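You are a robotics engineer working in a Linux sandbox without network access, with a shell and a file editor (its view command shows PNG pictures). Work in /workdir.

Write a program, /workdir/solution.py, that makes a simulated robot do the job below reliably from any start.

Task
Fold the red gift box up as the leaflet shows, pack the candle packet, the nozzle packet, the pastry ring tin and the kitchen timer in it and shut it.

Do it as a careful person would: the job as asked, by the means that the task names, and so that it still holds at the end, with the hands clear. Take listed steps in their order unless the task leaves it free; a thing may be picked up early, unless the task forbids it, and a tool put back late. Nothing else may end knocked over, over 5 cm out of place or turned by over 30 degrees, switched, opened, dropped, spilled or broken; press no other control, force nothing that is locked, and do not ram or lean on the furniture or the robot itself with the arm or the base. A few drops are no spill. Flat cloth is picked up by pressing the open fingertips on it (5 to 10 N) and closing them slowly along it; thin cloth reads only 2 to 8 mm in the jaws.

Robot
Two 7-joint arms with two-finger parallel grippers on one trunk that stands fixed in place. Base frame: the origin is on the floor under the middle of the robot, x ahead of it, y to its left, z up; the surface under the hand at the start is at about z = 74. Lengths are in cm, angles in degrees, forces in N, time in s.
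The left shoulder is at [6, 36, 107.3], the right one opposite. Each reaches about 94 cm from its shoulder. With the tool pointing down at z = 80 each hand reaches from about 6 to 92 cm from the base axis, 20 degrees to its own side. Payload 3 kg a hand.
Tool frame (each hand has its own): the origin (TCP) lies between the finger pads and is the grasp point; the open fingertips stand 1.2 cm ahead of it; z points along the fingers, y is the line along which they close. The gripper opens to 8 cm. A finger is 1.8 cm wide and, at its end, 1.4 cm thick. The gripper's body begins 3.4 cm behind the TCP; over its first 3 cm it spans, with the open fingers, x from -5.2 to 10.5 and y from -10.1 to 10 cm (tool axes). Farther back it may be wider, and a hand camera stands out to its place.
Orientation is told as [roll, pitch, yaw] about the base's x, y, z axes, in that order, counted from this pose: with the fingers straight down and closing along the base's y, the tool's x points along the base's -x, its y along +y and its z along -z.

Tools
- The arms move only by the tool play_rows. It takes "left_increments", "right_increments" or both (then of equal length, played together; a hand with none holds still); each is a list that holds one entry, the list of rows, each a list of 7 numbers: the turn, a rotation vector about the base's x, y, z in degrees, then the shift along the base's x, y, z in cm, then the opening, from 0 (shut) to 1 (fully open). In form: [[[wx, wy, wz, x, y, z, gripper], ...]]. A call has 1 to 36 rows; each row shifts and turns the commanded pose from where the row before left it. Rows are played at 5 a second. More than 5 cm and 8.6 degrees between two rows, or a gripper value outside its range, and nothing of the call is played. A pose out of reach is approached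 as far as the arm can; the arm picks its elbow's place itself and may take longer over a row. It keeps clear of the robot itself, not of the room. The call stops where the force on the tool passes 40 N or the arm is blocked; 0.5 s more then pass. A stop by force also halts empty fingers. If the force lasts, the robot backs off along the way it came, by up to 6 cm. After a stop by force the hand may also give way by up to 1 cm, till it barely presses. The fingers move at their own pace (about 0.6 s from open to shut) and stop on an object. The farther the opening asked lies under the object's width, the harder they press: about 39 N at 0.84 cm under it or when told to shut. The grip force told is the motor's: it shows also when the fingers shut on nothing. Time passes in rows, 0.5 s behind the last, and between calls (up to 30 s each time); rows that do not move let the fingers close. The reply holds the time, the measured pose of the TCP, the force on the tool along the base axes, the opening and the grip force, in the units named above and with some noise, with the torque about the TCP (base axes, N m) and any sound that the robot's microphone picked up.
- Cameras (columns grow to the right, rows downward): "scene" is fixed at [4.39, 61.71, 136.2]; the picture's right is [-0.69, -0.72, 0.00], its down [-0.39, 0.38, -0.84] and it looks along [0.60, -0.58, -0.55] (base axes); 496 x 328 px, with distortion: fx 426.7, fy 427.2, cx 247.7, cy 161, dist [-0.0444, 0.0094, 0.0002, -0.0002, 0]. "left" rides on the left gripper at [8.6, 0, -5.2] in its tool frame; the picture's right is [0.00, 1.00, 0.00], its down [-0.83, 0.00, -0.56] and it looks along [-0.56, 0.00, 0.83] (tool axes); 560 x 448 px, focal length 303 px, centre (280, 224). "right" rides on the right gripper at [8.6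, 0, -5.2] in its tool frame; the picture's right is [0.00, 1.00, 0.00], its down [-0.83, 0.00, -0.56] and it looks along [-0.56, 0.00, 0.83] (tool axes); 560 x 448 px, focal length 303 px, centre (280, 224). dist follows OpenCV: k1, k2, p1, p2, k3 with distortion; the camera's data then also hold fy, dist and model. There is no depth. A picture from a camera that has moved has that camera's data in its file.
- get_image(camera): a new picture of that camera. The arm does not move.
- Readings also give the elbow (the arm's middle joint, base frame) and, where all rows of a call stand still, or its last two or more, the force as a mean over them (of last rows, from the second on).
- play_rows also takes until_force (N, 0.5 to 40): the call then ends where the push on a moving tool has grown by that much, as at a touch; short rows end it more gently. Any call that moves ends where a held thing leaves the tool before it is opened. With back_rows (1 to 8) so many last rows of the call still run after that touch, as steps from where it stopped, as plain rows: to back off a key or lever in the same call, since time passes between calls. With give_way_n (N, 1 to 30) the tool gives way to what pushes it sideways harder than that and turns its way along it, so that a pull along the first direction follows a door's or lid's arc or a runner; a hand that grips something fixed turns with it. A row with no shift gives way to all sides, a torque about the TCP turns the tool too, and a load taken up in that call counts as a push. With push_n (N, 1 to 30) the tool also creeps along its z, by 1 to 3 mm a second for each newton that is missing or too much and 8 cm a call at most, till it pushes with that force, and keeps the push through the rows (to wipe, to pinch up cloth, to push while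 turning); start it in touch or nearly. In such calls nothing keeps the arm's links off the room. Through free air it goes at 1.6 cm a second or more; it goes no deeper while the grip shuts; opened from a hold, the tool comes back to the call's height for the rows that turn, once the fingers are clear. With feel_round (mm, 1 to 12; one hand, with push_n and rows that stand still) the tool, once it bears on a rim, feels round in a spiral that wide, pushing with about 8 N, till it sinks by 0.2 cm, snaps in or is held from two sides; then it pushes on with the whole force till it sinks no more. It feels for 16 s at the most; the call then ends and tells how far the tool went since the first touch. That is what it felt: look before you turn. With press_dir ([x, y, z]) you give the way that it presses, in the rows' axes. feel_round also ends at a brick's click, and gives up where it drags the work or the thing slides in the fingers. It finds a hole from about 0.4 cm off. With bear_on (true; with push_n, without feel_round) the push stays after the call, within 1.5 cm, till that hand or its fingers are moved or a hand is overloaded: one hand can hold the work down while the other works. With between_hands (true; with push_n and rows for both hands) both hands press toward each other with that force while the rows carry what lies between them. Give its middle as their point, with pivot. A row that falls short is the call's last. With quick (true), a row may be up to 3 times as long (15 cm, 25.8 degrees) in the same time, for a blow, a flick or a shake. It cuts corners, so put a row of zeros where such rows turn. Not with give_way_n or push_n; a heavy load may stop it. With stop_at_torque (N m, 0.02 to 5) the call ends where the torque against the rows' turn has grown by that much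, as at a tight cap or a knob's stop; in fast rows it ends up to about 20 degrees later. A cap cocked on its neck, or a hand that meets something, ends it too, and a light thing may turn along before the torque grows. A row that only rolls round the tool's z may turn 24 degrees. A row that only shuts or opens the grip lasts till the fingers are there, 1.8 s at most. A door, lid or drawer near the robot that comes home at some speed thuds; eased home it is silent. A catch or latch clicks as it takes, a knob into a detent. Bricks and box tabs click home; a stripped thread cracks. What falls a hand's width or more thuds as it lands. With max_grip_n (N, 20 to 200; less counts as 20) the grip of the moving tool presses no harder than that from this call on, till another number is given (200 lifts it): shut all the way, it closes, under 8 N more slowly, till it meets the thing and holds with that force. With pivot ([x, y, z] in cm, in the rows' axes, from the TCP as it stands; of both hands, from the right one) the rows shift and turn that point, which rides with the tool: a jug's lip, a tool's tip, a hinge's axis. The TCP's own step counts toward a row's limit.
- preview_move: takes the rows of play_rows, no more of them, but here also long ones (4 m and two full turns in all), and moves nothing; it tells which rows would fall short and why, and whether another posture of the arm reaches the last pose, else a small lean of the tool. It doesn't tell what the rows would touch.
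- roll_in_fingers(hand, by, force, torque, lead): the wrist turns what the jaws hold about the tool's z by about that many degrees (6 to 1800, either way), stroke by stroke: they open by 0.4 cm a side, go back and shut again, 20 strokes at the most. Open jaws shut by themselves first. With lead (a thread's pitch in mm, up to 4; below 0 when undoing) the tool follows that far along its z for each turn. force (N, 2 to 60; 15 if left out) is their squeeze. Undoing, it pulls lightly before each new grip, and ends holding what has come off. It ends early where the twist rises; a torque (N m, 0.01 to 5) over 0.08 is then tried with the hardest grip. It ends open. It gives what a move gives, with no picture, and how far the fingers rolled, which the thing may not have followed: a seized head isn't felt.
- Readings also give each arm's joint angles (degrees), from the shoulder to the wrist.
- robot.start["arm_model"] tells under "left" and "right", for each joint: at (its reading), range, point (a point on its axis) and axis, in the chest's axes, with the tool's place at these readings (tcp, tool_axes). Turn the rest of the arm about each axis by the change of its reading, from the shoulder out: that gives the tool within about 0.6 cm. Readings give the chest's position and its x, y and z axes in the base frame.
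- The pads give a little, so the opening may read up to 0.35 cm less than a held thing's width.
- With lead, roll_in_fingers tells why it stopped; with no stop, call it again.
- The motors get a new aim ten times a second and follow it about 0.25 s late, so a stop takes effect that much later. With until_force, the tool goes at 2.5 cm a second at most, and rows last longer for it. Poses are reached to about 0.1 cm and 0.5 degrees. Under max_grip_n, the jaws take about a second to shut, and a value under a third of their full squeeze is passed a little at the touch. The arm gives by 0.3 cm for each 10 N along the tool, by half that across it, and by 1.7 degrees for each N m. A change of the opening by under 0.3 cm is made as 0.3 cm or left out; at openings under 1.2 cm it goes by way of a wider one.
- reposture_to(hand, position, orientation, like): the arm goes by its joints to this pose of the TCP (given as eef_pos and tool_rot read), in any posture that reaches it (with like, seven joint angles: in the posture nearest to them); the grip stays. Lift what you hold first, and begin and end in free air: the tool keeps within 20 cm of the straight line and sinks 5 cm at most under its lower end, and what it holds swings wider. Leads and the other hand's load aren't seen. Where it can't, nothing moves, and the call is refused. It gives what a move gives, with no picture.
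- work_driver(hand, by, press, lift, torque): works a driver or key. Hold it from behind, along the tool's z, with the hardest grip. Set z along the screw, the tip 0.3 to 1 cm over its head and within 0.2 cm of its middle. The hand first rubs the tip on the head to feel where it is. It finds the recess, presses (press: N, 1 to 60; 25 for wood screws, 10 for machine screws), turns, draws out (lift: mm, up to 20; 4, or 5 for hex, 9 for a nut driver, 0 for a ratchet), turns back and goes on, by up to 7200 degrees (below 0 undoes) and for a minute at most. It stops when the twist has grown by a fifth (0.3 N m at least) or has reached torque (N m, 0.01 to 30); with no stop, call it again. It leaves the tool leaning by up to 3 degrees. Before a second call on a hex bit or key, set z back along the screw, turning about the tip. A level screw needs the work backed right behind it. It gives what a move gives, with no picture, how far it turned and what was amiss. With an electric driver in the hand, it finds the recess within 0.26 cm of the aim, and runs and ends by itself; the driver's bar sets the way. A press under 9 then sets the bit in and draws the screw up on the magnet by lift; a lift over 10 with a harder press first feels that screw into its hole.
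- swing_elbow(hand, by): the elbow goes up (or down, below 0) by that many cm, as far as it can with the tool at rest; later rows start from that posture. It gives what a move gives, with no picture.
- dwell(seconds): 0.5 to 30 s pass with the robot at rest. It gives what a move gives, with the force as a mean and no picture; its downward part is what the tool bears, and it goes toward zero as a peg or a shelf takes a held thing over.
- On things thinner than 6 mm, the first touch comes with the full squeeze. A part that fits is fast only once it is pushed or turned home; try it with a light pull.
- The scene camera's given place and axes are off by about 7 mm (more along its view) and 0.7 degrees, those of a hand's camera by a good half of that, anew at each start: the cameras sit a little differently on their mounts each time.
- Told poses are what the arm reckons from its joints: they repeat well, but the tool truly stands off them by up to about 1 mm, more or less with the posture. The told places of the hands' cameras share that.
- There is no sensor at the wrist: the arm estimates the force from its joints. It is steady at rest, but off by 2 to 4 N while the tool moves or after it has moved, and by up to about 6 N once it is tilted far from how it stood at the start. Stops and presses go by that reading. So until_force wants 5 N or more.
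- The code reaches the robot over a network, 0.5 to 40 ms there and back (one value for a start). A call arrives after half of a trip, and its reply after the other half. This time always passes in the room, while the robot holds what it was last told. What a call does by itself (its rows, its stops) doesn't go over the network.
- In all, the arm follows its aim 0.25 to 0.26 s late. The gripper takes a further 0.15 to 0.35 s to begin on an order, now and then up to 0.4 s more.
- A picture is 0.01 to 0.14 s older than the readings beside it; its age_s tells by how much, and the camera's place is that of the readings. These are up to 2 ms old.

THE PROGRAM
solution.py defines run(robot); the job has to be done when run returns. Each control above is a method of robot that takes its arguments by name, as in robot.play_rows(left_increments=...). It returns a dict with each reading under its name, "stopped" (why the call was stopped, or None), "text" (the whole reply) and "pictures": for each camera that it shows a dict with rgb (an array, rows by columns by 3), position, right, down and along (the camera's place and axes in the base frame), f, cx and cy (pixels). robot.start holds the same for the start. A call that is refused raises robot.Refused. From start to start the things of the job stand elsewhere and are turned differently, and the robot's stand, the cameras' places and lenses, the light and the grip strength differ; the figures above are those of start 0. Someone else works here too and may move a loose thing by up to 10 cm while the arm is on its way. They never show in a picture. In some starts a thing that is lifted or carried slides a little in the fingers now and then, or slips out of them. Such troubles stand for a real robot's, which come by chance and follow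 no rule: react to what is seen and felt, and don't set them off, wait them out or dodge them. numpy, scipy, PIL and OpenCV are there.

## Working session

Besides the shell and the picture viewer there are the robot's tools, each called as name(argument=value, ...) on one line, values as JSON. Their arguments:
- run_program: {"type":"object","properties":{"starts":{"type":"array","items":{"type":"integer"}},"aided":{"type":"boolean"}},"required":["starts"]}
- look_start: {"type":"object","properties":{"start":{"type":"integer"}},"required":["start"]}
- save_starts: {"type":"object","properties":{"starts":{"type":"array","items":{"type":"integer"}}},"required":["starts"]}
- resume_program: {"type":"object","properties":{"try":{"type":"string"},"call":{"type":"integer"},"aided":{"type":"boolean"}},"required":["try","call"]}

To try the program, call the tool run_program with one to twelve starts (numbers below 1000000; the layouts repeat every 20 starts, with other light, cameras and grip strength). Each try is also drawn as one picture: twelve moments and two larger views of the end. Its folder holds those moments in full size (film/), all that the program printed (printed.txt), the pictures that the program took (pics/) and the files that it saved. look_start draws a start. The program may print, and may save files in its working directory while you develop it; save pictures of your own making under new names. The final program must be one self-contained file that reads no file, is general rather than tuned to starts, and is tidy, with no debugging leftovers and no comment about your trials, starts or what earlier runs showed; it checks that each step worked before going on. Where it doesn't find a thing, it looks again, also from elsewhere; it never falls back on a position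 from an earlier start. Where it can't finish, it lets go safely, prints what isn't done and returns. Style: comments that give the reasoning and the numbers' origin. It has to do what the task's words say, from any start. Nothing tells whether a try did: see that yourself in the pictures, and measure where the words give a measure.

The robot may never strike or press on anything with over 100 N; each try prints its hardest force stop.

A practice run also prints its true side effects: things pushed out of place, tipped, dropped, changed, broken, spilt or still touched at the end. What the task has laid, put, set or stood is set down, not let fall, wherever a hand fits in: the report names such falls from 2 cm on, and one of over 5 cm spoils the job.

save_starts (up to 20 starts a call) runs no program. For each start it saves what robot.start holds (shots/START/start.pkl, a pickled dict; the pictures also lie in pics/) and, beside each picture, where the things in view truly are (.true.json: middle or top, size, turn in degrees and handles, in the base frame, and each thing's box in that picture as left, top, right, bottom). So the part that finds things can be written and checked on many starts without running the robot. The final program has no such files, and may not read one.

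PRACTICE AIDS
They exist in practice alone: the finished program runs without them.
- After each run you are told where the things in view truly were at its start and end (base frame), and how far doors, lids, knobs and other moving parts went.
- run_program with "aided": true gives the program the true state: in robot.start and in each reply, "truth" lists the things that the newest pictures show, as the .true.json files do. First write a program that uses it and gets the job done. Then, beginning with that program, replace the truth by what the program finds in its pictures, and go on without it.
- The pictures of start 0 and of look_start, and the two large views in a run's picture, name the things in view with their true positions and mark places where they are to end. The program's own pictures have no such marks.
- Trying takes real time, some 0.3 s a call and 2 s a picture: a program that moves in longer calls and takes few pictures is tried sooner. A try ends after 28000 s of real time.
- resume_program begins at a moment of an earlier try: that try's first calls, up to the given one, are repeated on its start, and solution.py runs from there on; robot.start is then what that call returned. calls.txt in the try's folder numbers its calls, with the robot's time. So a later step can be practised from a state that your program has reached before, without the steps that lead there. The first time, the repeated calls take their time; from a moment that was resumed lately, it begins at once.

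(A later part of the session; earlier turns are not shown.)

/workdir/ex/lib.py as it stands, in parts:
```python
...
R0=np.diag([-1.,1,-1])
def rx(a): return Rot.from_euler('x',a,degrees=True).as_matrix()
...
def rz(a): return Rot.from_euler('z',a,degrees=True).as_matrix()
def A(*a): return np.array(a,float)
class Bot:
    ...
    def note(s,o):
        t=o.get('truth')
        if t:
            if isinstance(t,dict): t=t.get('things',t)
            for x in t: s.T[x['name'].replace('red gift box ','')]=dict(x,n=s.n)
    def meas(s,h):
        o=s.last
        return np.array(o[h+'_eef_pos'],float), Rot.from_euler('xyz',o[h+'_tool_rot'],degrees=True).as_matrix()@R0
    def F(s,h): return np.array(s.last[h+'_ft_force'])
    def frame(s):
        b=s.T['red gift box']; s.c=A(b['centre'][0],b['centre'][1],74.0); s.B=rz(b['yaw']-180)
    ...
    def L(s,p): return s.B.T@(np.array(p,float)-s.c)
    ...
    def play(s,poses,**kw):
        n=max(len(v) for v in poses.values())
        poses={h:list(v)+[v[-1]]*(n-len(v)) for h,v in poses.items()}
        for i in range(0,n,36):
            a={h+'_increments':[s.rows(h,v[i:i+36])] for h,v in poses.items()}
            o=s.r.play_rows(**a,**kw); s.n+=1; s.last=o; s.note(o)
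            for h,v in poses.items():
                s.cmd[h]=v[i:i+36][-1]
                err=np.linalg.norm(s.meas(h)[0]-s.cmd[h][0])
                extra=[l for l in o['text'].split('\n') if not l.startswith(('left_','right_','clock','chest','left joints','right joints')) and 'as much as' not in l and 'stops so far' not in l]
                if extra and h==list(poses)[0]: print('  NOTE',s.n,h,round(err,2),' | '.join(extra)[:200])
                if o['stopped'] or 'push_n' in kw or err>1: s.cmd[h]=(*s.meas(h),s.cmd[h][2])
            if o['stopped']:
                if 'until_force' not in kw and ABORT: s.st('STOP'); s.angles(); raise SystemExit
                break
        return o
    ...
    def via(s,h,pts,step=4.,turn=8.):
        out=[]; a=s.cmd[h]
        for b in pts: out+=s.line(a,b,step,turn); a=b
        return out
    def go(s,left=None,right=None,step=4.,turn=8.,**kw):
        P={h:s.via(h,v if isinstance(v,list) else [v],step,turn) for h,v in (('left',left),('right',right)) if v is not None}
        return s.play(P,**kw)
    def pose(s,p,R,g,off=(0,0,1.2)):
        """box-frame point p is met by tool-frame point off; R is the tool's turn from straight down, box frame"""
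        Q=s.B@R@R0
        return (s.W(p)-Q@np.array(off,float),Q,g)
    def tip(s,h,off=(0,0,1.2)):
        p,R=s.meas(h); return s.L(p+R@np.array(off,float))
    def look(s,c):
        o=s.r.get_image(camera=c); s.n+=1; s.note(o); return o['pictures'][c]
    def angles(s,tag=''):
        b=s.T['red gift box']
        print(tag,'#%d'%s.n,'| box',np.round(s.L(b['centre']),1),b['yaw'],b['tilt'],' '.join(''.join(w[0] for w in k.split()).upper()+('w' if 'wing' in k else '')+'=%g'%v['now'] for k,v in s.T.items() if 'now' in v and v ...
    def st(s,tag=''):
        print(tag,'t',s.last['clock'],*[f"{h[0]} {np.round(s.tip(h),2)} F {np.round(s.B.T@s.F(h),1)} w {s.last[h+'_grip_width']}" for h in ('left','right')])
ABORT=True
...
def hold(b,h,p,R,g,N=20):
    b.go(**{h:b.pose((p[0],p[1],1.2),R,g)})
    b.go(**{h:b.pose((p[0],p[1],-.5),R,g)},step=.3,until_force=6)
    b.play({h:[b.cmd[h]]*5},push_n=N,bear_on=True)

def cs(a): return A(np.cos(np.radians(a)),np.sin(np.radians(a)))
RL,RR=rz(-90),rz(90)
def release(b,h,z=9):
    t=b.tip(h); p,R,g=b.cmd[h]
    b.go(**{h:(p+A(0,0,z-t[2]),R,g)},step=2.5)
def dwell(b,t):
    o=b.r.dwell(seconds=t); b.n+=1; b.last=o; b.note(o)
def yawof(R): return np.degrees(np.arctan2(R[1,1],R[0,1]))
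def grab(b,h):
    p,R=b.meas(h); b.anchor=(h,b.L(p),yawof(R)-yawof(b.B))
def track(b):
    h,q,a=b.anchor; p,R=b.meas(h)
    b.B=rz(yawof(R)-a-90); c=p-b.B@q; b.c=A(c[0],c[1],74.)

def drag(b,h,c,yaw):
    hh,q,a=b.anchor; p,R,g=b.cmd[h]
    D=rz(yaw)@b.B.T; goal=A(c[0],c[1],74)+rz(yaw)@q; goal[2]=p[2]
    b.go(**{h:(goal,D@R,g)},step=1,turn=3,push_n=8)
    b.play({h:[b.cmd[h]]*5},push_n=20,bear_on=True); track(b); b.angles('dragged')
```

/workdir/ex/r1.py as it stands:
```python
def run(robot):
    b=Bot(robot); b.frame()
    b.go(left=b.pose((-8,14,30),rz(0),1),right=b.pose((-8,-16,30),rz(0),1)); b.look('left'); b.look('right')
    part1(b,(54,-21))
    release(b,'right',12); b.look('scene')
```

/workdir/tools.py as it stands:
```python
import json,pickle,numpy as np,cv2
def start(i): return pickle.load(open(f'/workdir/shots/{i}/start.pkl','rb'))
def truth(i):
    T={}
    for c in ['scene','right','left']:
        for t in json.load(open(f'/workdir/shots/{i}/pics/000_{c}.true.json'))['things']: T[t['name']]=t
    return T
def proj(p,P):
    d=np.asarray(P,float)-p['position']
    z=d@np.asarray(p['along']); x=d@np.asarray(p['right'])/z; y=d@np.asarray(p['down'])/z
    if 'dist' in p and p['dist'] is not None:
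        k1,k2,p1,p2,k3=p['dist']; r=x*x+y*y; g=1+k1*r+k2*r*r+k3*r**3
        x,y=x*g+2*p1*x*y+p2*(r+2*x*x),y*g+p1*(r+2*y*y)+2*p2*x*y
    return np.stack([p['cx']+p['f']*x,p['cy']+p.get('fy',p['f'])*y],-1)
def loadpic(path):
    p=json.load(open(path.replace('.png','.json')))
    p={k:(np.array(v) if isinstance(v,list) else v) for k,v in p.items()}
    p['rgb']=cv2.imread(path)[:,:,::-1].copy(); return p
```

resume_program(try="015_start9", call=16, aided=true)

```text
start 9: the program ran to its end; ended at 33 s after 2 calls; force stops 0; side effects: gift is still touched; gift right back ear is still touched; picture: runs/019_start9/film.png
truly, at the start (base frame, cm): red gift box middle [51.3, -20.3, 74.1], turned 175.0 degrees; candle packet middle [52.9, 28.6, 75.4], turned -85.0 degrees; red gift box inside top [51.3, -20.5, 74.3], turned 175.0 degrees; nozzle packet middle [46.8, 14.3, 75.4], turned -80.0 degrees; pastry ring tin middle [45.2, 27.7, 75.4], turned -173.0 degrees; kitchen timer middle [54.5, 15.2, 75.4], turned -173.0 degrees; white goods tray middle [50.0, 21.2, 74.6], turned -173.0 degrees; red gift box right side middle [41.2, -19.4, 74.1], turned to -0.0 degrees (shut 90.0, open 0.0); red gift box back wall middle [50.4, -30.9, 74.1], turned to -0.0 degrees (shut 90.0, open 0.0); red gift box left side middle [61.4, -21.2, 74.1], turned to -0.0 degrees (shut 90.0, open 0.0); red gift box front wall middle [52.2, -9.7, 74.1], turned to -0.0 degrees (shut 90.0, open 0.0); red gift box right back ear middle [40.3, -30.0, 74.1], turned to 0.0 degrees (shut 90.0, open 0.0); red gift box wall top middle [52.5, -6.9, 74.1], turned to -0.0 degrees (shut 90.0, open 0.0); red gift box right front ear middle [42.2, -8.7, 74.1], turned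 to -0.0 degrees (shut 90.0, open 0.0); red gift box left back ear middle [60.5, -31.7, 74.1], turned to 0.0 degrees (shut 90.0, open 0.0); red gift box left front ear middle [62.3, -10.5, 74.1], turned to -0.0 degrees (shut 90.0, open 0.0)
truly, at the end (base frame, cm): red gift box middle [52.5, -20.7, 74.1], turned 175.0 degrees; candle packet middle [52.9, 28.6, 75.4], turned -85.0 degrees; red gift box inside top [52.5, -20.9, 74.3], turned 175.0 degrees; nozzle packet middle [46.8, 14.3, 75.4], turned -80.0 degrees; pastry ring tin middle [45.2, 27.7, 75.4], turned -173.0 degrees; kitchen timer middle [54.5, 15.2, 75.4], turned -173.0 degrees; red gift box right back ear middle [41.5, -30.3, 74.2], turned to 0.0 degrees (shut 90.0, open 0.0); red gift box front wall middle [53.5, -10.1, 74.2], turned to 0.0 degrees (shut 90.0, open 0.0); red gift box right side middle [42.4, -19.8, 74.1], turned to -0.0 degrees (shut 90.0, open 0.0); red gift box left side middle [62.6, -21.6, 74.2], turned to 0.0 degrees (shut 90.0, open 0.0); red gift box wall top middle [53.7, -7.3, 74.2], turned to -0.0 degrees (shut 90.0, open 0.0); red gift box left front ear middle [63.5, -10.9, 74.2], turned to 0.0 degrees (shut 90.0, open 0.0); red gift box back wall middle [51.5, -31.3, 74.1], turned to -0.0 degrees (shut 90.0, open 0.0); red gift box inner wall middle [54.0, -4.6, 74.2], turned to -0.0 degrees (shut 90.0, open 0.0); red gift box right front ear middle [43.4, -9.1, 74.2], turned to 0.0 degrees (shut 90.0, open 0.0); red gift box right lid wing middle [41.6, -40.9, 74.2], turned to 0.0 degrees (shut 90.0, open 0.0)
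truly, parts that move: red gift box right side turns from 90 (shut) to 0 (open) degrees: -0 at the start, -0 to -0 on the way, -0 at the end; red gift box back wall turns from 90 (shut) to 0 (open) degrees: -0 at the start, -0 to -0 on the way, -0 at the end; red gift box left side turns from 90 (shut) to 0 (open) degrees: -0 at the start, -0 to -0 on the way, 0 at the end; red gift box front wall turns from 90 (shut) to 0 (open) degrees: -0 at the start, -0 to -0 on the way, 0 at the end; red gift box right back ear turns from 90 (shut) to 0 (open) degrees: 0 at the start, 0 to 0 on the way, 0 at the end; red gift box wall top turns from 90 (shut) to 0 (open) degrees: -0 at the start, -0 to -0 on the way, -0 at the end; red gift box right front ear turns from 90 (shut) to 0 (open) degrees: -0 at the start, -0 to -0 on the way, 0 at the end; red gift box left back ear turns from 90 (shut) to 0 (open) degrees: 0 at the start, 0 to 0 on the way, 0 at the end
start [19.0, 18.3, 0.6, 154.4, 81.6, 14.1, -151.2] [22.7, -30.11, 134.69] [ 1.4 -1.   1.4] [0.05, 0.13, 0.22] [-3.2  3.2 18.9] [29.0, 55.8, 21.1, 87.2, -20.0, 35.4, -33.8]
  NOTE 1 right 0.07 the left forearm leant on something, up to 16 N
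5.3 [12.1, 18.6, 7.3, 154.2, 78.7, 12.0, -148.9] [23.21, -31.2, 134.69] [ 0.4 -1.5  0.7] [0.14, -0.03, 0.12] [-8.  -3.8 20.5] [29.0, 55.8, 21.1, 87.2, -20.0, 35.3, -33.8]
  NOTE 2 right 0.02 the right forearm leant on something, up to 22 N | stopped in row 2 (right hand): the arm was blocked (forearm on the other arm); the commanded pose is now the measured one
STOP t 33.4 l [0.2  3.86 0.43] F [0.9 4.  6. ] w 7.99 r [-13.86  -6.11   0.57] F [-0.4  0.6  0.1] w 0.0
 #2 | box [-1.5  0.3  0.1] 175.0 0
```

```bash
cd /workdir && cat > ex/arms.py <<'E'
def _dh(a,d,al,q):
    ca,sa,c,s=np.cos(al),np.sin(al),np.cos(q),np.sin(q)
    return np.array([[c,-s,0,a],[s*ca,c*ca,-sa,-d*sa],[s*sa,c*sa,ca,d*ca],[0,0,0,1]])
_H=np.pi/2
_DH=[(0,33.3,0),(0,0,-_H),(0,31.6,_H),(8.25,0,_H),(-8.25,38.4,-_H),(0,0,_H),(8.8,0,_H)]
_SP={2:[(0,0,-12,6),(0,0,-6,6),(8.25,0,0,5.7),(8.25,5.5,0,5.7),(4,3,-2,5.7)],
3:[(0,0,0,5.7),(0,0,5.5,5.7),(-8.25,6,0,5.7),(-8.25,10,0,5.7),(-4,3,3,5.7)],
4:[(0,0,-22,5.7),(0,3,-19,5.3),(0,6,-15,4.3),(0,8,-10,3.8),(0,8.5,-5,4.2),(0,8,0,5.2),(0,5,0,5.2)],
5:[(0,0,0,5),(0,0,2,5),(8.8,0,0,4.7),(8.8,4,0,4.6),(8.8,-3,0,4.6),(4.4,1.5,0,5)],
6:[(0,0,7.5,4.6),(4.3,4.3,8,3.2)]}
def spheres(o,h):
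    a=np.radians(o[h+'_joint angles']); q=[-a[0],a[1],-a[2],-a[3],-a[4],np.pi-a[5],np.pi/4-a[6]]
    T=np.eye(4); T[:3,3]=(6,36 if h=='left' else -36,74); out=[]
    for i,(x,d,al) in enumerate(_DH):
        T=T@_dh(x,d,al,q[i])
        for s in _SP.get(i,[]): out.append([*(T@[*s[:3],1])[:3],s[3],i+1])
    p=np.array(o[h+'_eef_pos']); R=Rot.from_euler('xyz',o[h+'_tool_rot'],degrees=True).as_matrix()@R0
    for y in np.linspace(-7.6,7.6,6):
        for z in (-5.9,-8): out.append([*(p+R@[0,y,z]),2.7,8])
    out+= [[*(p+R@[8.6,0,-5.6]),2.4,9],[*(p+R@[5,0,-8]),2,9],[*(p+R@[-3,0,-7]),2.2,8],[*p,1.5,10]]
    return np.array(out),(T@[0,0,21.04,1])[:3]-p
def clearance(o):
    a,_=spheres(o,'left'); c,_=spheres(o,'right')
    d=np.linalg.norm(a[:,None,:3]-c[None,:,:3],axis=2)-a[:,None,3]-c[None,:,3]
    i,j=np.unravel_index(d.argmin(),d.shape); return round(d.min(),1),int(a[i,4]),int(c[j,4])
E
cat > t.py <<'E'
exec(open('ex/lib.py').read()); exec(open('ex/arms.py').read())
o={'left_eef_pos':[54.13,-17.08,75.59],'left_tool_rot':[0,-7.8,-90.3],'left_joint angles':[29.0,55.8,21.1,87.1,-20.0,35.4,-33.8],'right_eef_pos':[42.52,-27.58,79.49],'right_tool_rot':[-.1,-15,90.1],'right_joint angles':[21.2,11.9,-4.7,155.0,61.2,17.5,-132.9]}
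print(spheres(o,'left')[1],spheres(o,'right')[1],clearance(o))
o['right_eef_pos']=[39.7,-27.4,75.7]; o['right_joint angles']=[12.1,18.6,7.3,154.2,78.7,12.0,-148.9]; print(spheres(o,'right')[1],clearance(o))
E
python3 t.py
```

```text
[ 0.09 -0.07 -0.29] [  0.04 -16.93  -0.34] (np.float64(6.1), 8, 8)
[ -0.05 -17.18  -0.33] (np.float64(7.2), 8, 8)
```

```bash
cd /workdir && python3 -c "
from tools import *
print(start(0)['arm_model']['right'])"
```

```text
{'at': [17.02, 21.94, 4.27, 96.35, -1.79, 61.83, 21.85], 'range': [[-164.0, 164.0], [-99.0, 99.0], [-164.0, 164.0], [6.0, 174.0], [-164.0, 164.0], [-33.0, 179.0], [-209.0, 119.0]], 'point': [[6.0, -36.0, 0.0], [6.0, -36.0, 0.0], [17.29, -32.54, 29.31], [24.41, -29.72, 26.24], [59.53, -15.92, 15.34], [59.53, -15.92, 15.34], [67.69, -12.65, 4.63]], 'axis': [[0.0, 0.0, 1.0], [-0.2928, 0.9562, 0.0], [0.3573, 0.1094, 0.9275], [-0.3581, 0.9333, 0.0279], [0.8178, 0.3279, -0.473], [-0.372, 0.9282, 0.0003], [-0.001, -0.0001, -1.0]], 'slides': [False, False, False, False, False, False, False], 'tcp': [67.68, -12.65, -5.37], 'tool_axes': [[-1.0, 0.0003, 0.001], [0.0003, 1.0, -0.0001], [-0.001, -0.0001, -1.0]]}
```

```bash
cd /workdir && python3 - <<'E'
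s=open('ex/arms.py').read()
s=s.replace("a=np.radians(o[h+'_joint angles']); q=","a=np.radians(o[h+'_joint angles'])*([1]*7 if h=='left' else [-1,1,-1,1,-1,1,-1]); q=").replace("round(d.min(),1)","round(float(d.min()),1)")
open('ex/arms.py','w').write(s)
E
cat >> t.py <<'E'
for h in ('left','right'):
    S=spheres(o,h)[0]; print(h); print(S[(S[:,4]==5)|(S[:,4]==6)])
E
python3 t.py
```

```text
[ 0.09 -0.07 -0.29] [ 0.04  0.09 -0.34] (5.3, 6, 5)
[-0.05 -0.02 -0.33] (4.6, 6, 5)
left
[[ 42.3    5.91 111.48   5.7    5.  ]
 [ 45.76   5.79 109.03   5.3    5.  ]
 [ 49.54   5.08 105.84   4.3    5.  ]
 [ 52.81   3.23 101.98   3.8    5.  ]
 [ 54.83   0.56  98.23   4.2    5.  ]
 [ 56.01  -2.66  94.55   5.2    5.  ]
 [ 53.51  -4.3   94.78   5.2    5.  ]
 [ 49.35  -7.04  95.15   5.     6.  ]
 [ 47.68  -8.13  95.3    5.     6.  ]
 [ 54.21 -14.3   96.14   4.7    6.  ]
 [ 54.21 -13.76 100.11   4.6    6.  ]
 [ 54.21 -14.71  93.17   4.6    6.  ]
 [ 51.78 -10.47  97.13   5.     6.  ]]
right
[[ 32.73 -27.3  119.44   5.7    5.  ]
 [ 35.63 -25.57 116.87   5.3    5.  ]
 [ 38.63 -23.76 113.3    4.3    5.  ]
 [ 40.89 -22.37 108.61   3.8    5.  ]
 [ 41.85 -21.72 103.73   4.2    5.  ]
 [ 41.96 -21.57  98.7    5.2    5.  ]
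 [ 39.39 -23.07  98.3    5.2    5.  ]
 [ 35.1  -25.55  97.64   5.     6.  ]
 [ 33.39 -26.55  97.37   5.     6.  ]
 [ 39.63 -32.84  95.7    4.7    6.  ]
 [ 39.63 -33.87  99.56   4.6    6.  ]
 [ 39.64 -32.07  92.8    4.6    6.  ]
 [ 37.37 -29.58  98.12   5.     6.  ]]
```

```bash
cd /workdir && python3 - <<'E'
s=open('ex/arms.py').read()
s=s.replace("*([1]*7 if h=='left' else [-1,1,-1,1,-1,1,-1])","*[-1,1,-1,1,-1,1,-1]").replace("T=np.eye(4); T[:3,3]","T=np.diag([1.,-1 if h=='left' else 1,1,1]); T[:3,3]")
open('ex/arms.py','w').write(s)
s=open('ex/lib.py').read()
s=s.replace("o=s.r.play_rows(**a,**kw); s.n+=1; s.last=o; s.note(o)","""o=s.r.play_rows(**a,**kw); s.n+=1; s.last=o; s.note(o)
            cl=clearance(o)
            if cl[0]<4: print('  CLEAR',s.n,cl)""")
s=s.replace("""    def go(s,left=None,right=None,step=4.,turn=8.,**kw):
        P=""","""    def sync(s,h): s.cmd[h]=(*s.meas(h),s.cmd[h][2])
    def go(s,left=None,right=None,step=4.,turn=8.,**kw):
        P=""")
s=s.replace("b.go(**{h:(p+A(0,0,z-t[2]),R,g)},step=2.5)","b.go(**{h:[(p+A(0,0,1.5),R,g)]},step=.5); b.sync(h); p,R,g=b.cmd[h]; t=b.tip(h)\n    b.go(**{h:(p+A(0,0,z-t[2]),R,g)},step=2.5)")
s=s.replace("b.go(**{h:b.pose((p[0],p[1],1.2),R,g)})\n","b.go(**{h:b.pose((p[0],p[1],1.4),R,g)},step=3); b.sync(h)\n")
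s=s.replace("step=1,turn=3,push_n=8","step=1,turn=3,push_n=18")
open('ex/lib.py','w').write(s)
E
sed -i '$d' t.py; sed -i '$d' t.py; python3 t.py
cat > ex/s1.py <<'E'
HL=rx(-8)@RL; HR=rx(8)@RR
HOLD={'left':HL,'right':HR}; PUSH={'left':rx(-15)@RL,'right':rx(15)@RR}; SG={'left':1,'right':-1}
def press(b,h,p,N=20):
    b.frame(); hold(b,h,p,HOLD[h],1,N); b.frame(); grab(b,h)
def lift_side(b,h,s,top=56):
    off=(.9,-1.4*s*SG[h],1.2); track(b); v=7*SG[h]
    P=lambda r,z:b.pose((s*(7.65+r),v,z),PUSH[h],0,off)
    b.go(**{h:[P(5.7,7),P(5.6,1)]},step=3); b.sync(h)
    b.go(**{h:P(5.6,-.3)},step=.3,until_force=5)
    z=max(b.tip(h,off)[2],-.05)
    rows=b.via(h,[P(5.6,z),P(4.3,z)],step=.25)
    for a in list(range(2,20,2))+list(range(20,top+1,4)):
        r=np.interp(a,[25,50],[4.3,4.55]); rows.append(P(r*cs(a)[0],z+r*cs(a)[1]))
    b.play({h:rows}); dwell(b,1.5); b.st('top z=%.2f'%z); b.angles('top')
    b.go(**{h:[P(3.9,2.9),P(5.5,2.6),P(5.5,8)]},step=1); b.angles('rest')
def side2(b,h,s,over,a0=28,v=-1):
    off=(.9,-1.4*s*SG[h],1.2); track(b)
    P=lambda r,z:b.pose((s*(7.65+r),v,z),PUSH[h],0,off)
    def at(a):
        c,n=cs(a)
        if a<=85: return P(4.6*c+.15*n+.1,.15+4.9*n-.9)
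        return P(4.0*c+.15*n,.15+4.0*n-.15*c)
    z0=4.9*cs(a0)[1]-.75
    b.go(**{h:[P(5.8,8),P(5.8,z0)]},step=3); b.sync(h)
    b.play({h:b.via(h,[at(a0)],step=.5)+[at(a) for a in np.linspace(a0,over,22)]}); dwell(b,5); b.st('over'); b.angles('over %d'%over)
    b.play({h:[at(a) for a in np.linspace(over,70,9)[1:]]+[P(2.8,6),P(2.8,8)]}); b.angles('rest')
def ear(b,h,s,f,over,R,z=2.3,r=4.3):
    # closed fingers as a block 1.8 x 2.8; its nearest corner or face touches the ear
    Q=R@R0; ex,ey=Q[:2,0],Q[:2,1]; track(b)
    def P(a,zz=z,gap=0):
        c,n=cs(a); d=A(-s*n,f*c); nrm=A(s*c,f*n)
        reach=.9*abs(nrm@ex)+1.6*abs(nrm@ey)
        p=A(s*7.65,f*7.82)+r*d+(.15+reach+gap)*nrm
        return b.pose((p[0],p[1],zz),R,0)
    b.go(**{h:[P(0,8,1.2),P(0,z,1.2)]},step=3); b.sync(h)
    b.play({h:[P(a) for a in np.linspace(0,over,20)]}); dwell(b,5); b.angles('ear over %d'%over)
    b.play({h:[P(a) for a in np.linspace(over,72,8)[1:]]+[P(72,5.5),P(72,8)]}); b.angles('ear rest')
def part1(b,c):
    b.go(left=b.pose((-10,18,14),PUSH['left'],0),right=b.pose((0,-4,10),HR,1))
    press(b,'right',(0,-4.0),18); drag(b,'right',c,0); b.st('held'); b.frame(); grab(b,'right')
    lift_side(b,'left',-1)
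    b.go(left=b.pose((0,14,9),HL,1)); release(b,'right',8); b.go(right=b.pose((12,-10,9),PUSH['right'],0),left=b.pose((0,4,8),HL,1))
    press(b,'left',(0,4.0)); lift_side(b,'right',1)
    release(b,'left',7); b.go(left=b.pose((0,16.3,7),HL,1)); press(b,'left',(0,16.3)); b.angles('held2')
    side2(b,'right',1,150); side2(b,'right',-1,154)
    ear(b,'right',1,-1,150,RR); ear(b,'right',-1,-1,156,RR)
    b.go(right=b.pose((0,-18,8),HR,1)); press(b,'right',(0,-18)); release(b,'left',8)
    b.go(left=b.pose((0,16.3,8),RL,0))
    ear(b,'left',1,1,150,RL); ear(b,'left',-1,1,156,RL)
E
cat > mk.sh <<'E'
cat ex/lib.py ex/arms.py "$@" > solution.py
E
sh mk.sh ex/s1.py ex/r1.py
```

```text
[ 0.09 -0.07 -0.29] [ 0.04  0.09 -0.34] (1.8, 5, 5)
[-0.05 -0.02 -0.33] (0.2, 5, 5)
```

run_program(starts=[9], aided=true)

```text
start 9: the program ran to its end; ended at 10 s after 8 calls; force stops 1, the hardest at 40 N; side effects: gift is still touched; picture: runs/020_start9/film.png
truly, at the start (base frame, cm): red gift box middle [51.3, -20.3, 74.1], turned 175.0 degrees; candle packet middle [52.9, 28.6, 75.4], turned -85.0 degrees; red gift box inside top [51.3, -20.5, 74.3], turned 175.0 degrees; nozzle packet middle [46.8, 14.3, 75.4], turned -80.0 degrees; pastry ring tin middle [45.2, 27.7, 75.4], turned -173.0 degrees; kitchen timer middle [54.5, 15.2, 75.4], turned -173.0 degrees; white goods tray middle [50.0, 21.2, 74.6], turned -173.0 degrees; red gift box right side middle [41.2, -19.4, 74.1], turned to -0.0 degrees (shut 90.0, open 0.0); red gift box back wall middle [50.4, -30.9, 74.1], turned to -0.0 degrees (shut 90.0, open 0.0); red gift box left side middle [61.4, -21.2, 74.1], turned to -0.0 degrees (shut 90.0, open 0.0); red gift box front wall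 middle [52.2, -9.7, 74.1], turned to -0.0 degrees (shut 90.0, open 0.0); red gift box right back ear middle [40.3, -30.0, 74.1], turned to 0.0 degrees (shut 90.0, open 0.0); red gift box wall top middle [52.5, -6.9, 74.1], turned to -0.0 degrees (shut 90.0, open 0.0); red gift box right front ear middle [42.2, -8.7, 74.1], turned to -0.0 degrees (shut 90.0, open 0.0); red gift box left back ear middle [60.5, -31.7, 74.1], turned to 0.0 degrees (shut 90.0, open 0.0); red gift box left front ear middle [62.3, -10.5, 74.1], turned to -0.0 degrees (shut 90.0, open 0.0)
truly, at the end (base frame, cm): red gift box middle [51.5, -20.3, 74.1], turned 175.0 degrees; candle packet middle [52.9, 28.6, 75.4], turned -85.0 degrees; red gift box inside top [51.5, -20.5, 74.3], turned 175.0 degrees; nozzle packet middle [46.8, 14.3, 75.4], turned -80.0 degrees; pastry ring tin middle [45.2, 27.7, 75.4], turned -173.0 degrees; kitchen timer middle [54.5, 15.2, 75.4], turned -173.0 degrees; red gift box back wall middle [50.7, -30.9, 74.1], turned to -0.0 degrees (shut 90.0, open 0.0); red gift box left side middle [61.6, -21.1, 74.2], turned to 0.0 degrees (shut 90.0, open 0.0); red gift box right side middle [41.4, -19.5, 74.2], turned to 0.0 degrees (shut 90.0, open 0.0); red gift box left back ear middle [60.7, -31.7, 74.2], turned to 0.0 degrees (shut 90.0, open 0.0); red gift box right back ear middle [40.6, -30.1, 74.2], turned to 0.0 degrees (shut 90.0, open 0.0); red gift box front wall middle [52.4, -9.7, 74.2], turned to 0.0 degrees (shut 90.0, open 0.0); red gift box lid middle [49.9, -41.0, 74.1], turned to -0.0 degrees (shut 90.0, open 0.0); red gift box right front ear middle [42.3, -8.8, 74.2], turned to 0.0 degrees (shut 90.0, open 0.0); red gift box wall top middle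 [52.6, -7.0, 74.2], turned to -0.0 degrees (shut 90.0, open 0.0); red gift box left front ear middle [62.4, -10.4, 74.2], turned to 0.0 degrees (shut 90.0, open 0.0)
truly, parts that move: red gift box right side turns from 90 (shut) to 0 (open) degrees: -0 at the start, -0 to -0 on the way, 0 at the end; red gift box back wall turns from 90 (shut) to 0 (open) degrees: -0 at the start, -0 to -0 on the way, -0 at the end; red gift box left side turns from 90 (shut) to 0 (open) degrees: -0 at the start, -0 to -0 on the way, 0 at the end; red gift box front wall turns from 90 (shut) to 0 (open) degrees: -0 at the start, -0 to -0 on the way, 0 at the end; red gift box right back ear turns from 90 (shut) to 0 (open) degrees: 0 at the start, 0 to 0 on the way, 0 at the end; red gift box wall top turns from 90 (shut) to 0 (open) degrees: -0 at the start, -0 to -0 on the way, -0 at the end; red gift box right front ear turns from 90 (shut) to 0 (open) degrees: -0 at the start, -0 to -0 on the way, 0 at the end; red gift box left back ear turns from 90 (shut) to 0 (open) degrees: 0 at the start, 0 to 0 on the way, 0 at the end
  NOTE 8 right 2.88 stopped in row 2 (right hand): the force on the tool passed its limit at 40 N (the readings are from after the stop); the commanded pose is now the measured one
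STOP t 10.3 l [-9.94 17.95 13.99] F [-1.1 -1.4 -1. ] w 0.0 r [ 0.35 -3.97  0.46] F [-1.5 -0.4  0.6] w 7.99
 #8 | box [0.2 0.  0.1] 175.0 0
```

```bash
cd /workdir && cat > ex/e9.py <<'E'
def run(robot):
    global ABORT; ABORT=False
    b=Bot(robot); b.frame()
    b.go(left=b.pose((-8,24,30),rz(0),1),right=b.pose((-8,-6,22),rz(0),1)); b.look('right')
    sg=1
    for R,name in ((RR,'vert'),(HR,'lean')):
      for mode in ('plain.3','plain.5','push12'):
        b.frame(); b.go(right=b.pose((0,-4,3),R,1)); b.go(right=b.pose((0,-4,1),R,1),step=1); b.sync('right')
        b.go(right=b.pose((0,-4,-.5),R,1),step=.3,until_force=6); b.st(name+mode+' touch')
        p,Q,g=b.cmd['right']; kw={}
        if mode.startswith('plain'):
            b.go(right=(p-A(0,0,float(mode[5:])),Q,g),step=.15); b.st('  pressed'); p,Q,g=b.cmd['right']
        else: kw=dict(push_n=12)
        b.frame(); grab(b,'right')
        b.go(right=(p+sg*A(5,0,0),rz(sg*15)@Q,g),step=1,turn=3,**kw); sg=-sg
        track(b); b.st('  moved'); b.angles('  yaw %.1f'%(yawof(b.B)+90))
        release(b,'right',3)
E
sh mk.sh ex/s1.py ex/e9.py
```

```text
(no output)
```

run_program(starts=[9], aided=true)

```text
start 9: the program ran to its end; ended at 46 s after 42 calls; force stops 2, the hardest at 40 N; side effects: none; picture: runs/021_start9/film.png
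truly, at the start (base frame, cm): red gift box middle [51.3, -20.3, 74.1], turned 175.0 degrees; candle packet middle [52.9, 28.6, 75.4], turned -85.0 degrees; red gift box inside top [51.3, -20.5, 74.3], turned 175.0 degrees; nozzle packet middle [46.8, 14.3, 75.4], turned -80.0 degrees; pastry ring tin middle [45.2, 27.7, 75.4], turned -173.0 degrees; kitchen timer middle [54.5, 15.2, 75.4], turned -173.0 degrees; white goods tray middle [50.0, 21.2, 74.6], turned -173.0 degrees; red gift box right side middle [41.2, -19.4, 74.1], turned to -0.0 degrees (shut 90.0, open 0.0); red gift box back wall middle [50.4, -30.9, 74.1], turned to -0.0 degrees (shut 90.0, open 0.0); red gift box left side middle [61.4, -21.2, 74.1], turned to -0.0 degrees (shut 90.0, open 0.0); red gift box front wall middle [52.2, -9.7, 74.1], turned to -0.0 degrees (shut 90.0, open 0.0); red gift box right back ear middle [40.3, -30.0, 74.1], turned to 0.0 degrees (shut 90.0, open 0.0); red gift box wall top middle [52.5, -6.9, 74.1], turned to -0.0 degrees (shut 90.0, open 0.0); red gift box right front ear middle [42.2, -8.7, 74.1], turned to -0.0 degrees (shut 90.0, open 0.0); red gift box left back ear middle [60.5, -31.7, 74.1], turned to 0.0 degrees (shut 90.0, open 0.0); red gift box left front ear middle [62.3, -10.5, 74.1], turned to -0.0 degrees (shut 90.0, open 0.0)
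truly, at the end (base frame, cm): red gift box middle [45.9, -19.2, 74.2], turned 168.0 degrees; candle packet middle [52.9, 28.6, 75.4], turned -85.0 degrees; red gift box inside top [45.8, -19.4, 74.3], turned 168.0 degrees; nozzle packet middle [46.8, 14.3, 75.4], turned -80.0 degrees; pastry ring tin middle [45.2, 27.7, 75.4], turned -173.0 degrees; kitchen timer middle [54.5, 15.2, 75.4], turned -173.0 degrees; red gift box back wall middle [43.7, -29.6, 74.2], turned to -0.0 degrees (shut 90.0, open 0.0); red gift box right side middle [36.0, -17.1, 74.2], turned to 0.1 degrees (shut 90.0, open 0.0); red gift box right back ear middle [33.8, -27.5, 74.2], turned to 0.1 degrees (shut 90.0, open 0.0); red gift box left side middle [55.8, -21.4, 74.2], turned to 0.0 degrees (shut 90.0, open 0.0); red gift box left back ear middle [53.5, -31.7, 74.2], turned to 0.0 degrees (shut 90.0, open 0.0); red gift box front wall middle [48.1, -8.9, 74.2], turned to 0.0 degrees (shut 90.0, open 0.0); red gift box lid middle [41.6, -39.5, 74.1], turned to 0.0 degrees (shut 90.0, open 0.0); red gift box right front ear middle [38.2, -6.6, 74.2], turned to 0.0 degrees (shut 90.0, open 0.0); red gift box right lid wing middle [32.6, -37.9, 74.2], turned to 0.0 degrees (shut 90.0, open 0.0); red gift box wall top middle [48.7, -6.1, 74.2], turned to -0.0 degrees (shut 90.0, open 0.0)
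truly, parts that move: red gift box right side turns from 90 (shut) to 0 (open) degrees: -0 at the start, -0 to 0.1 on the way, 0.1 at the end; red gift box back wall turns from 90 (shut) to 0 (open) degrees: -0 at the start, -0 to -0 on the way, -0 at the end; red gift box left side turns from 90 (shut) to 0 (open) degrees: -0 at the start, -0 to -0 on the way, 0 at the end; red gift box front wall turns from 90 (shut) to 0 (open) degrees: -0 at the start, -0 to -0 on the way, 0 at the end; red gift box right back ear turns from 90 (shut) to 0 (open) degrees: 0 at the start, 0 to 0.1 on the way, 0.1 at the end; red gift box wall top turns from 90 (shut) to 0 (open) degrees: -0 at the start, -0 to -0 on the way, -0 at the end; red gift box right front ear turns from 90 (shut) to 0 (open) degrees: -0 at the start, -0 to -0 on the way, 0 at the end; red gift box left back ear turns from 90 (shut) to 0 (open) degrees: 0 at the start, 0 to 0 on the way, 0 at the end
vertplain.3 touch t 6.8 l [-8.   23.94 29.95] F [-1.1 -1.4  0.7] w 7.99 r [ 0.07 -4.    0.33] F [-0.7  0.3  1.1] w 7.99
  pressed t 7.7 l [-8.02 23.94 29.96] F [-1.2 -1.4  0.7] w 7.99 r [ 0.07 -4.    0.32] F [-3.4 -0.6  8.6] w 7.99
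  moved t 9.2 l [-5.27 25.95 29.96] F [-1.4 -1.1  1.2] w 7.99 r [ 0.07 -4.    0.34] F [-4.2 -0.2 10.3] w 7.99
  yaw 190.3 #7 | box [-1.8  0.5  0.1] 179.0 0 
vertplain.5 touch t 14.4 l [-8.4  24.3  29.95] F [-1.1 -1.6  1.6] w 7.99 r [-0.01 -4.01  0.34] F [-1.4 -0.2  0.5] w 7.99
  pressed t 15.7 l [-8.43 24.31 29.96] F [-1.1 -1.7  1.7] w 7.99 r [-0.   -4.01  0.32] F [-5.4 -1.6 13.1] w 7.99
  moved t 17.2 l [-10.91  22.32  29.95] F [-0.7 -2.6  1.9] w 7.99 r [ 0.   -4.01  0.32] F [ 3.3  2.1 10. ] w 7.92
  yaw 163.9 #14 | box [0.9 0.6 0.1] 174.0 0 
vertpush12 touch t 22.3 l [-7.67 23.46 29.95] F [ 1.9 -2.3  0.1] w 7.99 r [ 0.04 -3.99  0.34] F [-0.7  0.5  1.6] w 7.99
  NOTE 20 right 4.21 stopped in row 3 (right hand): the force on the tool passed its limit at 40 N (the readings are from after the stop); the commanded pose is now the measured one
  moved t 23.3 l [-7.25 23.74 29.95] F [ 1.6 -2.4 -1. ] w 7.99 r [ 0.04 -3.99  0.37] F [-0.3  0.5  0.9] w 7.99
  yaw 176.5 #20 | box [-0.3  0.1  0.2] 174.0 0 
leanplain.3 touch t 28.1 l [-7.97 23.33 29.95] F [ 1.2 -2.7  0.3] w 7.99 r [-0.   -4.01  0.48] F [-1.5 -0.9  0.5] w 7.99
  pressed t 29.1 l [-7.98 23.34 29.96] F [ 1.3 -2.6  0.3] w 7.99 r [ 0.01 -4.01  0.46] F [-3.4 -1.1  7.7] w 7.99
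  moved t 30.8 l [-10.34  22.1   29.95] F [ 1.9 -2.5 -0.2] w 7.99 r [ 0.01 -4.    0.44] F [3.6 1.  6.2] w 7.95
  yaw 159.0 #27 | box [1.1 1.1 0.1] 172.0 0 
leanplain.5 touch t 35.7 l [-6.35 23.08 29.95] F [ 1.  -2.9 -0.5] w 7.99 r [-0.01 -4.    0.45] F [ 0.3 -0.5  1.5] w 7.99
  pressed t 37.0 l [-6.38 23.08 29.96] F [ 1.  -3.  -0.6] w 7.99 r [ 0.01 -4.    0.42] F [-4.  -1.8 14.6] w 7.99
  NOTE 34 right 4.28 stopped in row 3 (right hand): the force on the tool passed its limit at 40 N (the readings are from after the stop); the commanded pose is now the measured one
  moved t 38.0 l [-6.22 23.24 29.95] F [ 1.6 -2.   0.8] w 7.99 r [-0.09 -4.02  0.43] F [-0.2 -1.3  0.6] w 7.99
  yaw 174.0 #34 | box [-0.3 -0.   0.1] 173.0 0 
leanpush12 touch t 42.7 l [-6.35 23.13 29.95] F [ 2.  -1.8  1.3] w 7.99 r [ 0.03 -3.94  0.45] F [-1.  -1.2  1.1] w 7.99
  moved t 44.2 l [-8.95 22.3  29.95] F [ 0.5 -2.3  0.4] w 7.99 r [ 0.03 -3.93  0.43] F [ 5.   0.1 13.8] w 7.89
  yaw 158.0 #40 | box [0.4 0.8 0.1] 168.0 0
```

```bash
cd /workdir && cat > ex/e9.py <<'E'
def run(robot):
    global ABORT; ABORT=False
    b=Bot(robot); b.frame()
    b.go(left=b.pose((-8,24,30),rz(0),1),right=b.pose((-8,-16,26),rz(0),1)); b.look('right'); b.go(right=b.pose((-8,-30,26),rz(0),1))
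    h='left'; R=RL
    for mode in ('plain.2','push6','push9'):
      for d,a in ((6,0),(-6,0),(4,12),(-4,-12)):
        b.frame(); b.go(left=b.pose((0,16.1,3),R,1)); b.go(left=b.pose((0,16.1,1),R,1),step=1); b.sync(h)
        b.go(left=b.pose((0,16.1,-.5),R,1),step=.3,until_force=6)
        p,Q,g=b.cmd[h]; kw={}
        if mode.startswith('plain'):
            b.go(left=(p-A(0,0,float(mode[5:])),Q,g),step=.15); p,Q,g=b.cmd[h]
        else: kw=dict(push_n=float(mode[4:]))
        b.frame(); grab(b,h)
        b.go(left=(p+A(d,0,0),rz(a)@Q,g),step=.4,turn=1.2,**kw)
        track(b); T=b.T['red gift box']; print(mode,d,a,'F',b.F(h),'slip',np.round(b.L(T['centre'])[:2],1),round((T['yaw']-yawof(b.B)-90+180)%360-180,1))
        release(b,h,3)
E
sh mk.sh ex/s1.py ex/e9.py
```

```text
(no output)
```

run_program(starts=[9], aided=true)

```text
start 9: the program ran to its end; ended at 106 s after 79 calls; force stops 0; side effects: none; picture: runs/022_start9/film.png
truly, at the start (base frame, cm): red gift box middle [51.3, -20.3, 74.1], turned 175.0 degrees; candle packet middle [52.9, 28.6, 75.4], turned -85.0 degrees; red gift box inside top [51.3, -20.5, 74.3], turned 175.0 degrees; nozzle packet middle [46.8, 14.3, 75.4], turned -80.0 degrees; pastry ring tin middle [45.2, 27.7, 75.4], turned -173.0 degrees; kitchen timer middle [54.5, 15.2, 75.4], turned -173.0 degrees; white goods tray middle [50.0, 21.2, 74.6], turned -173.0 degrees; red gift box right side middle [41.2, -19.4, 74.1], turned to -0.0 degrees (shut 90.0, open 0.0); red gift box back wall middle [50.4, -30.9, 74.1], turned to -0.0 degrees (shut 90.0, open 0.0); red gift box left side middle [61.4, -21.2, 74.1], turned to -0.0 degrees (shut 90.0, open 0.0); red gift box front wall middle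 [52.2, -9.7, 74.1], turned to -0.0 degrees (shut 90.0, open 0.0); red gift box right back ear middle [40.3, -30.0, 74.1], turned to 0.0 degrees (shut 90.0, open 0.0); red gift box wall top middle [52.5, -6.9, 74.1], turned to -0.0 degrees (shut 90.0, open 0.0); red gift box right front ear middle [42.2, -8.7, 74.1], turned to -0.0 degrees (shut 90.0, open 0.0); red gift box left back ear middle [60.5, -31.7, 74.1], turned to 0.0 degrees (shut 90.0, open 0.0); red gift box left front ear middle [62.3, -10.5, 74.1], turned to -0.0 degrees (shut 90.0, open 0.0)
truly, at the end (base frame, cm): red gift box middle [50.1, -19.1, 74.2], turned 179.0 degrees; candle packet middle [52.9, 28.6, 75.4], turned -85.0 degrees; red gift box inside top [50.1, -19.3, 74.3], turned 179.0 degrees; nozzle packet middle [46.8, 14.3, 75.4], turned -80.0 degrees; pastry ring tin middle [45.2, 27.7, 75.4], turned -173.0 degrees; kitchen timer middle [54.5, 15.2, 75.4], turned -173.0 degrees; red gift box inner wall middle [50.4, -2.9, 74.2], turned to 0.0 degrees (shut 90.0, open 0.0); red gift box wall top middle [50.3, -5.7, 74.2], turned to -0.0 degrees (shut 90.0, open 0.0); red gift box front wall middle [50.3, -8.5, 74.2], turned to 0.0 degrees (shut 90.0, open 0.0); red gift box right front ear middle [40.2, -8.2, 74.2], turned to 0.0 degrees (shut 90.0, open 0.0); red gift box left front ear middle [60.4, -8.5, 74.2], turned to 0.0 degrees (shut 90.0, open 0.0); red gift box right side middle [40.0, -19.0, 74.2], turned to 0.0 degrees (shut 90.0, open 0.0); red gift box left side middle [60.3, -19.2, 74.2], turned to 0.0 degrees (shut 90.0, open 0.0); white goods tray middle [50.0, 21.2, 74.6], turned -173.0 degrees; red gift box back wall middle [50.0, -29.7, 74.1], turned to 0.0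 degrees (shut 90.0, open 0.0); red gift box right back ear middle [39.9, -29.5, 74.2], turned to 0.0 degrees (shut 90.0, open 0.0)
truly, parts that move: red gift box right side turns from 90 (shut) to 0 (open) degrees: -0 at the start, -0 to -0 on the way, 0 at the end; red gift box back wall turns from 90 (shut) to 0 (open) degrees: -0 at the start, -0 to -0 on the way, 0 at the end; red gift box left side turns from 90 (shut) to 0 (open) degrees: -0 at the start, -0 to -0 on the way, 0 at the end; red gift box front wall turns from 90 (shut) to 0 (open) degrees: -0 at the start, -0 to -0 on the way, 0 at the end; red gift box right back ear turns from 90 (shut) to 0 (open) degrees: 0 at the start, 0 to 0 on the way, 0 at the end; red gift box wall top turns from 90 (shut) to 0 (open) degrees: -0 at the start, -0 to -0 on the way, -0 at the end; red gift box right front ear turns from 90 (shut) to 0 (open) degrees: -0 at the start, -0 to -0 on the way, 0 at the end; red gift box left back ear turns from 90 (shut) to 0 (open) degrees: 0 at the start, 0 to 0 on the way, 0 at the end
plain.2 6 0 F [-3.5 -4.3  5.6] slip [-3.5 -0.2] -3.0
plain.2 -6 0 F [ 3.5 -0.7  5.2] slip [3.2 0.3] 3.9
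plain.2 4 12 F [-1.2 -1.9  5.6] slip [-5.1  0.7] -11.1
plain.2 -4 -12 F [ 4.2 -1.   4.9] slip [5.1 1.3] 12.8
push6 6 0 F [-1.1 -1.5  8.4] slip [-3.6  0. ] -3.0
push6 -6 0 F [ 4.  -1.3  4.6] slip [3.4 0.3] 3.9
push6 4 12 F [-1.6 -1.   6.4] slip [-5.   0.5] -11.6
push6 -4 -12 F [ 1.7 -1.   5.3] slip [4.9 1.1] 12.3
push9 6 0 F [-4.4 -2.1 11. ] slip [-3.1  0. ] -1.9
push9 -6 0 F [ 4.8 -1.4  9.7] slip [2.9 0.1] 1.8
push9 4 12 F [-4.6 -1.4  7.5] slip [-4.9  0.7] -11.0
push9 -4 -12 F [ 5.5 -1.3  8. ] slip [3.9 1. ] 10.6
```

```bash
cd /workdir
cat > ex/s1.py <<'E'
HL=rx(-8)@RL; HR=rx(8)@RR
HOLD={'left':HL,'right':HR}; PUSH={'left':rx(-15)@RL,'right':rx(15)@RR}; SG={'left':1,'right':-1}; OTHER={'left':'right','right':'left'}
def press(b,h,p,N=20,g=1):
    b.frame(); hold(b,h,p,HOLD[h],g,N); b.frame(); grab(b,h)
def lift_side(b,h,s,top=54):
    off=(.9,-1.4*s*SG[h],1.2); b.frame(); v=7*SG[h]
    P=lambda r,z:b.pose((s*(7.65+r),v,z),PUSH[h],0,off)
    b.go(**{h:[P(2,8),P(2,1.2)]},step=3); b.sync(h)
    b.go(**{h:P(2,-.3)},step=.3,until_force=5)
    z=b.tip(h,off)[2]-.27
    b.go(**{h:[P(2,1),P(5.7,1),P(5.7,z+.3)]},step=1.5); b.sync(h)
    rows=b.via(h,[P(5.5,z),P(4.3,z)],step=.25)
    for a in list(range(2,20,2))+list(range(20,top+1,4)):
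        r=np.interp(a,[25,50],[4.3,4.55]); rows.append(P(r*cs(a)[0],z+r*cs(a)[1]))
    b.play({h:rows}); dwell(b,1.5); b.st('top z=%.2f'%z); b.angles('top')
    b.go(**{h:[P(3.9,2.9),P(5.5,2.6),P(5.5,8)]},step=1); b.angles('rest')
def side2(b,h,s,over,a0=26):
    off=(.9,-1.4*s*SG[h],1.2); b.frame(); v=SG[h]
    P=lambda r,z:b.pose((s*(7.65+r),v,z),PUSH[h],0,off)
    def at(a):
        c,n=cs(a)
        if a<=85: return P(4.6*c+.15*n+.1,.15+4.9*n-.9)
        return P(4.0*c+.15*n,.15+4.0*n-.15*c)
    z0=4.9*cs(a0)[1]-.75
    b.go(**{h:[P(5.8,8),P(5.8,z0)]},step=3); b.sync(h)
    b.play({h:b.via(h,[at(a0)],step=.5)+[at(a) for a in np.linspace(a0,over,22)]}); dwell(b,5); b.angles('over %d'%over)
    b.play({h:[at(a) for a in np.linspace(over,70,9)[1:]]+[P(2.8,6),P(2.8,8)]}); b.angles('rest')
def ear(b,h,s,f,over,R,z=2.3,r=4.3):
    # closed fingers as a block 1.8 x 2.8; its nearest corner or face touches the ear
    Q=R@R0; ex,ey=Q[:2,0],Q[:2,1]; b.frame()
    def P(a,zz=z,gap=0):
        c,n=cs(a); d=A(-s*n,f*c); nrm=A(s*c,f*n)
        reach=.9*abs(nrm@ex)+1.6*abs(nrm@ey)
        p=A(s*7.65,f*7.82)+r*d+(.15+reach+gap)*nrm
        return b.pose((p[0],p[1],zz),R,0)
    b.go(**{h:[P(0,8,1.2),P(0,z,1.2)]},step=3); b.sync(h)
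    b.play({h:[P(a) for a in np.linspace(0,over,20)]}); dwell(b,5); b.angles('ear over %d'%over)
    b.play({h:[P(a) for a in np.linspace(over,72,8)[1:]]+[P(72,5.5),P(72,8)]}); b.angles('ear rest')
def carry(b,h,s,c,yaw=0):
    b.frame(); R=RR if h=='right' else RL
    b.go(**{h:[b.pose((s*7.65,0,8),R,.5),b.pose((s*7.65,0,2.6),R,.5)]},step=3); b.sync(h)
    b.play({h:[b.pose((s*7.65,0,2.6),R,0)]},max_grip_n=20); b.angles('pinched')
    b.c=A(c[0],c[1],74); b.B=rz(yaw)
    b.go(**{h:b.pose((s*7.65,0,2.65),R,0)},step=1.5,turn=3); b.angles('carried')
    b.play({h:[b.pose((s*7.65,0,2.65),R,.4)]}); b.go(**{h:b.pose((s*7.65,0,9),R,.4)}); b.angles('let go')
def part1(b,c):
    yaw=yawof(b.B)-90; h='left' if yaw<5 else 'right'; o=OTHER[h]
    b.go(**{h:b.pose((-10,14*SG[h],12),PUSH[h],0),o:b.pose((0,6*SG[o],10),HOLD[o],1)})
    press(b,o,(0,4*SG[o])); lift_side(b,h,-1)
    release(b,o,7); b.go(**{o:b.pose((0,17*SG[o],7),HOLD[o],1)}); press(b,o,(0,17*SG[o]))
    side2(b,h,-1,154); release(b,o,9)
    b.go(left=b.pose((0,22,14),HL,.75))
    carry(b,'right',-1,c)
    b.go(right=b.pose((10,-10,9),PUSH['right'],0)); b.go(left=b.pose((3,4,8),HL,.75))
    press(b,'left',(3,4.0),g=.75); lift_side(b,'right',1)
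    release(b,'left',7); b.go(left=b.pose((0,17,7),HL,1)); press(b,'left',(0,17))
    side2(b,'right',1,158)
    ear(b,'right',1,-1,150,RR); ear(b,'right',-1,-1,156,RR)
    b.go(right=b.pose((0,-18,8),HR,1)); press(b,'right',(0,-18)); release(b,'left',8)
    b.go(left=b.pose((0,16.3,8),RL,0))
    ear(b,'left',1,1,150,RL); ear(b,'left',-1,1,156,RL)
E
cat > ex/r1.py <<'E'
def run(robot):
    b=Bot(robot); b.frame()
    b.go(left=b.pose((-14,12,32),rz(0),1),right=b.pose((-14,-14,32),rz(0),1)); b.look('left'); b.look('right')
    part1(b,(53,-21))
E
sh mk.sh ex/s1.py ex/r1.py
```

```text
(no output)
```

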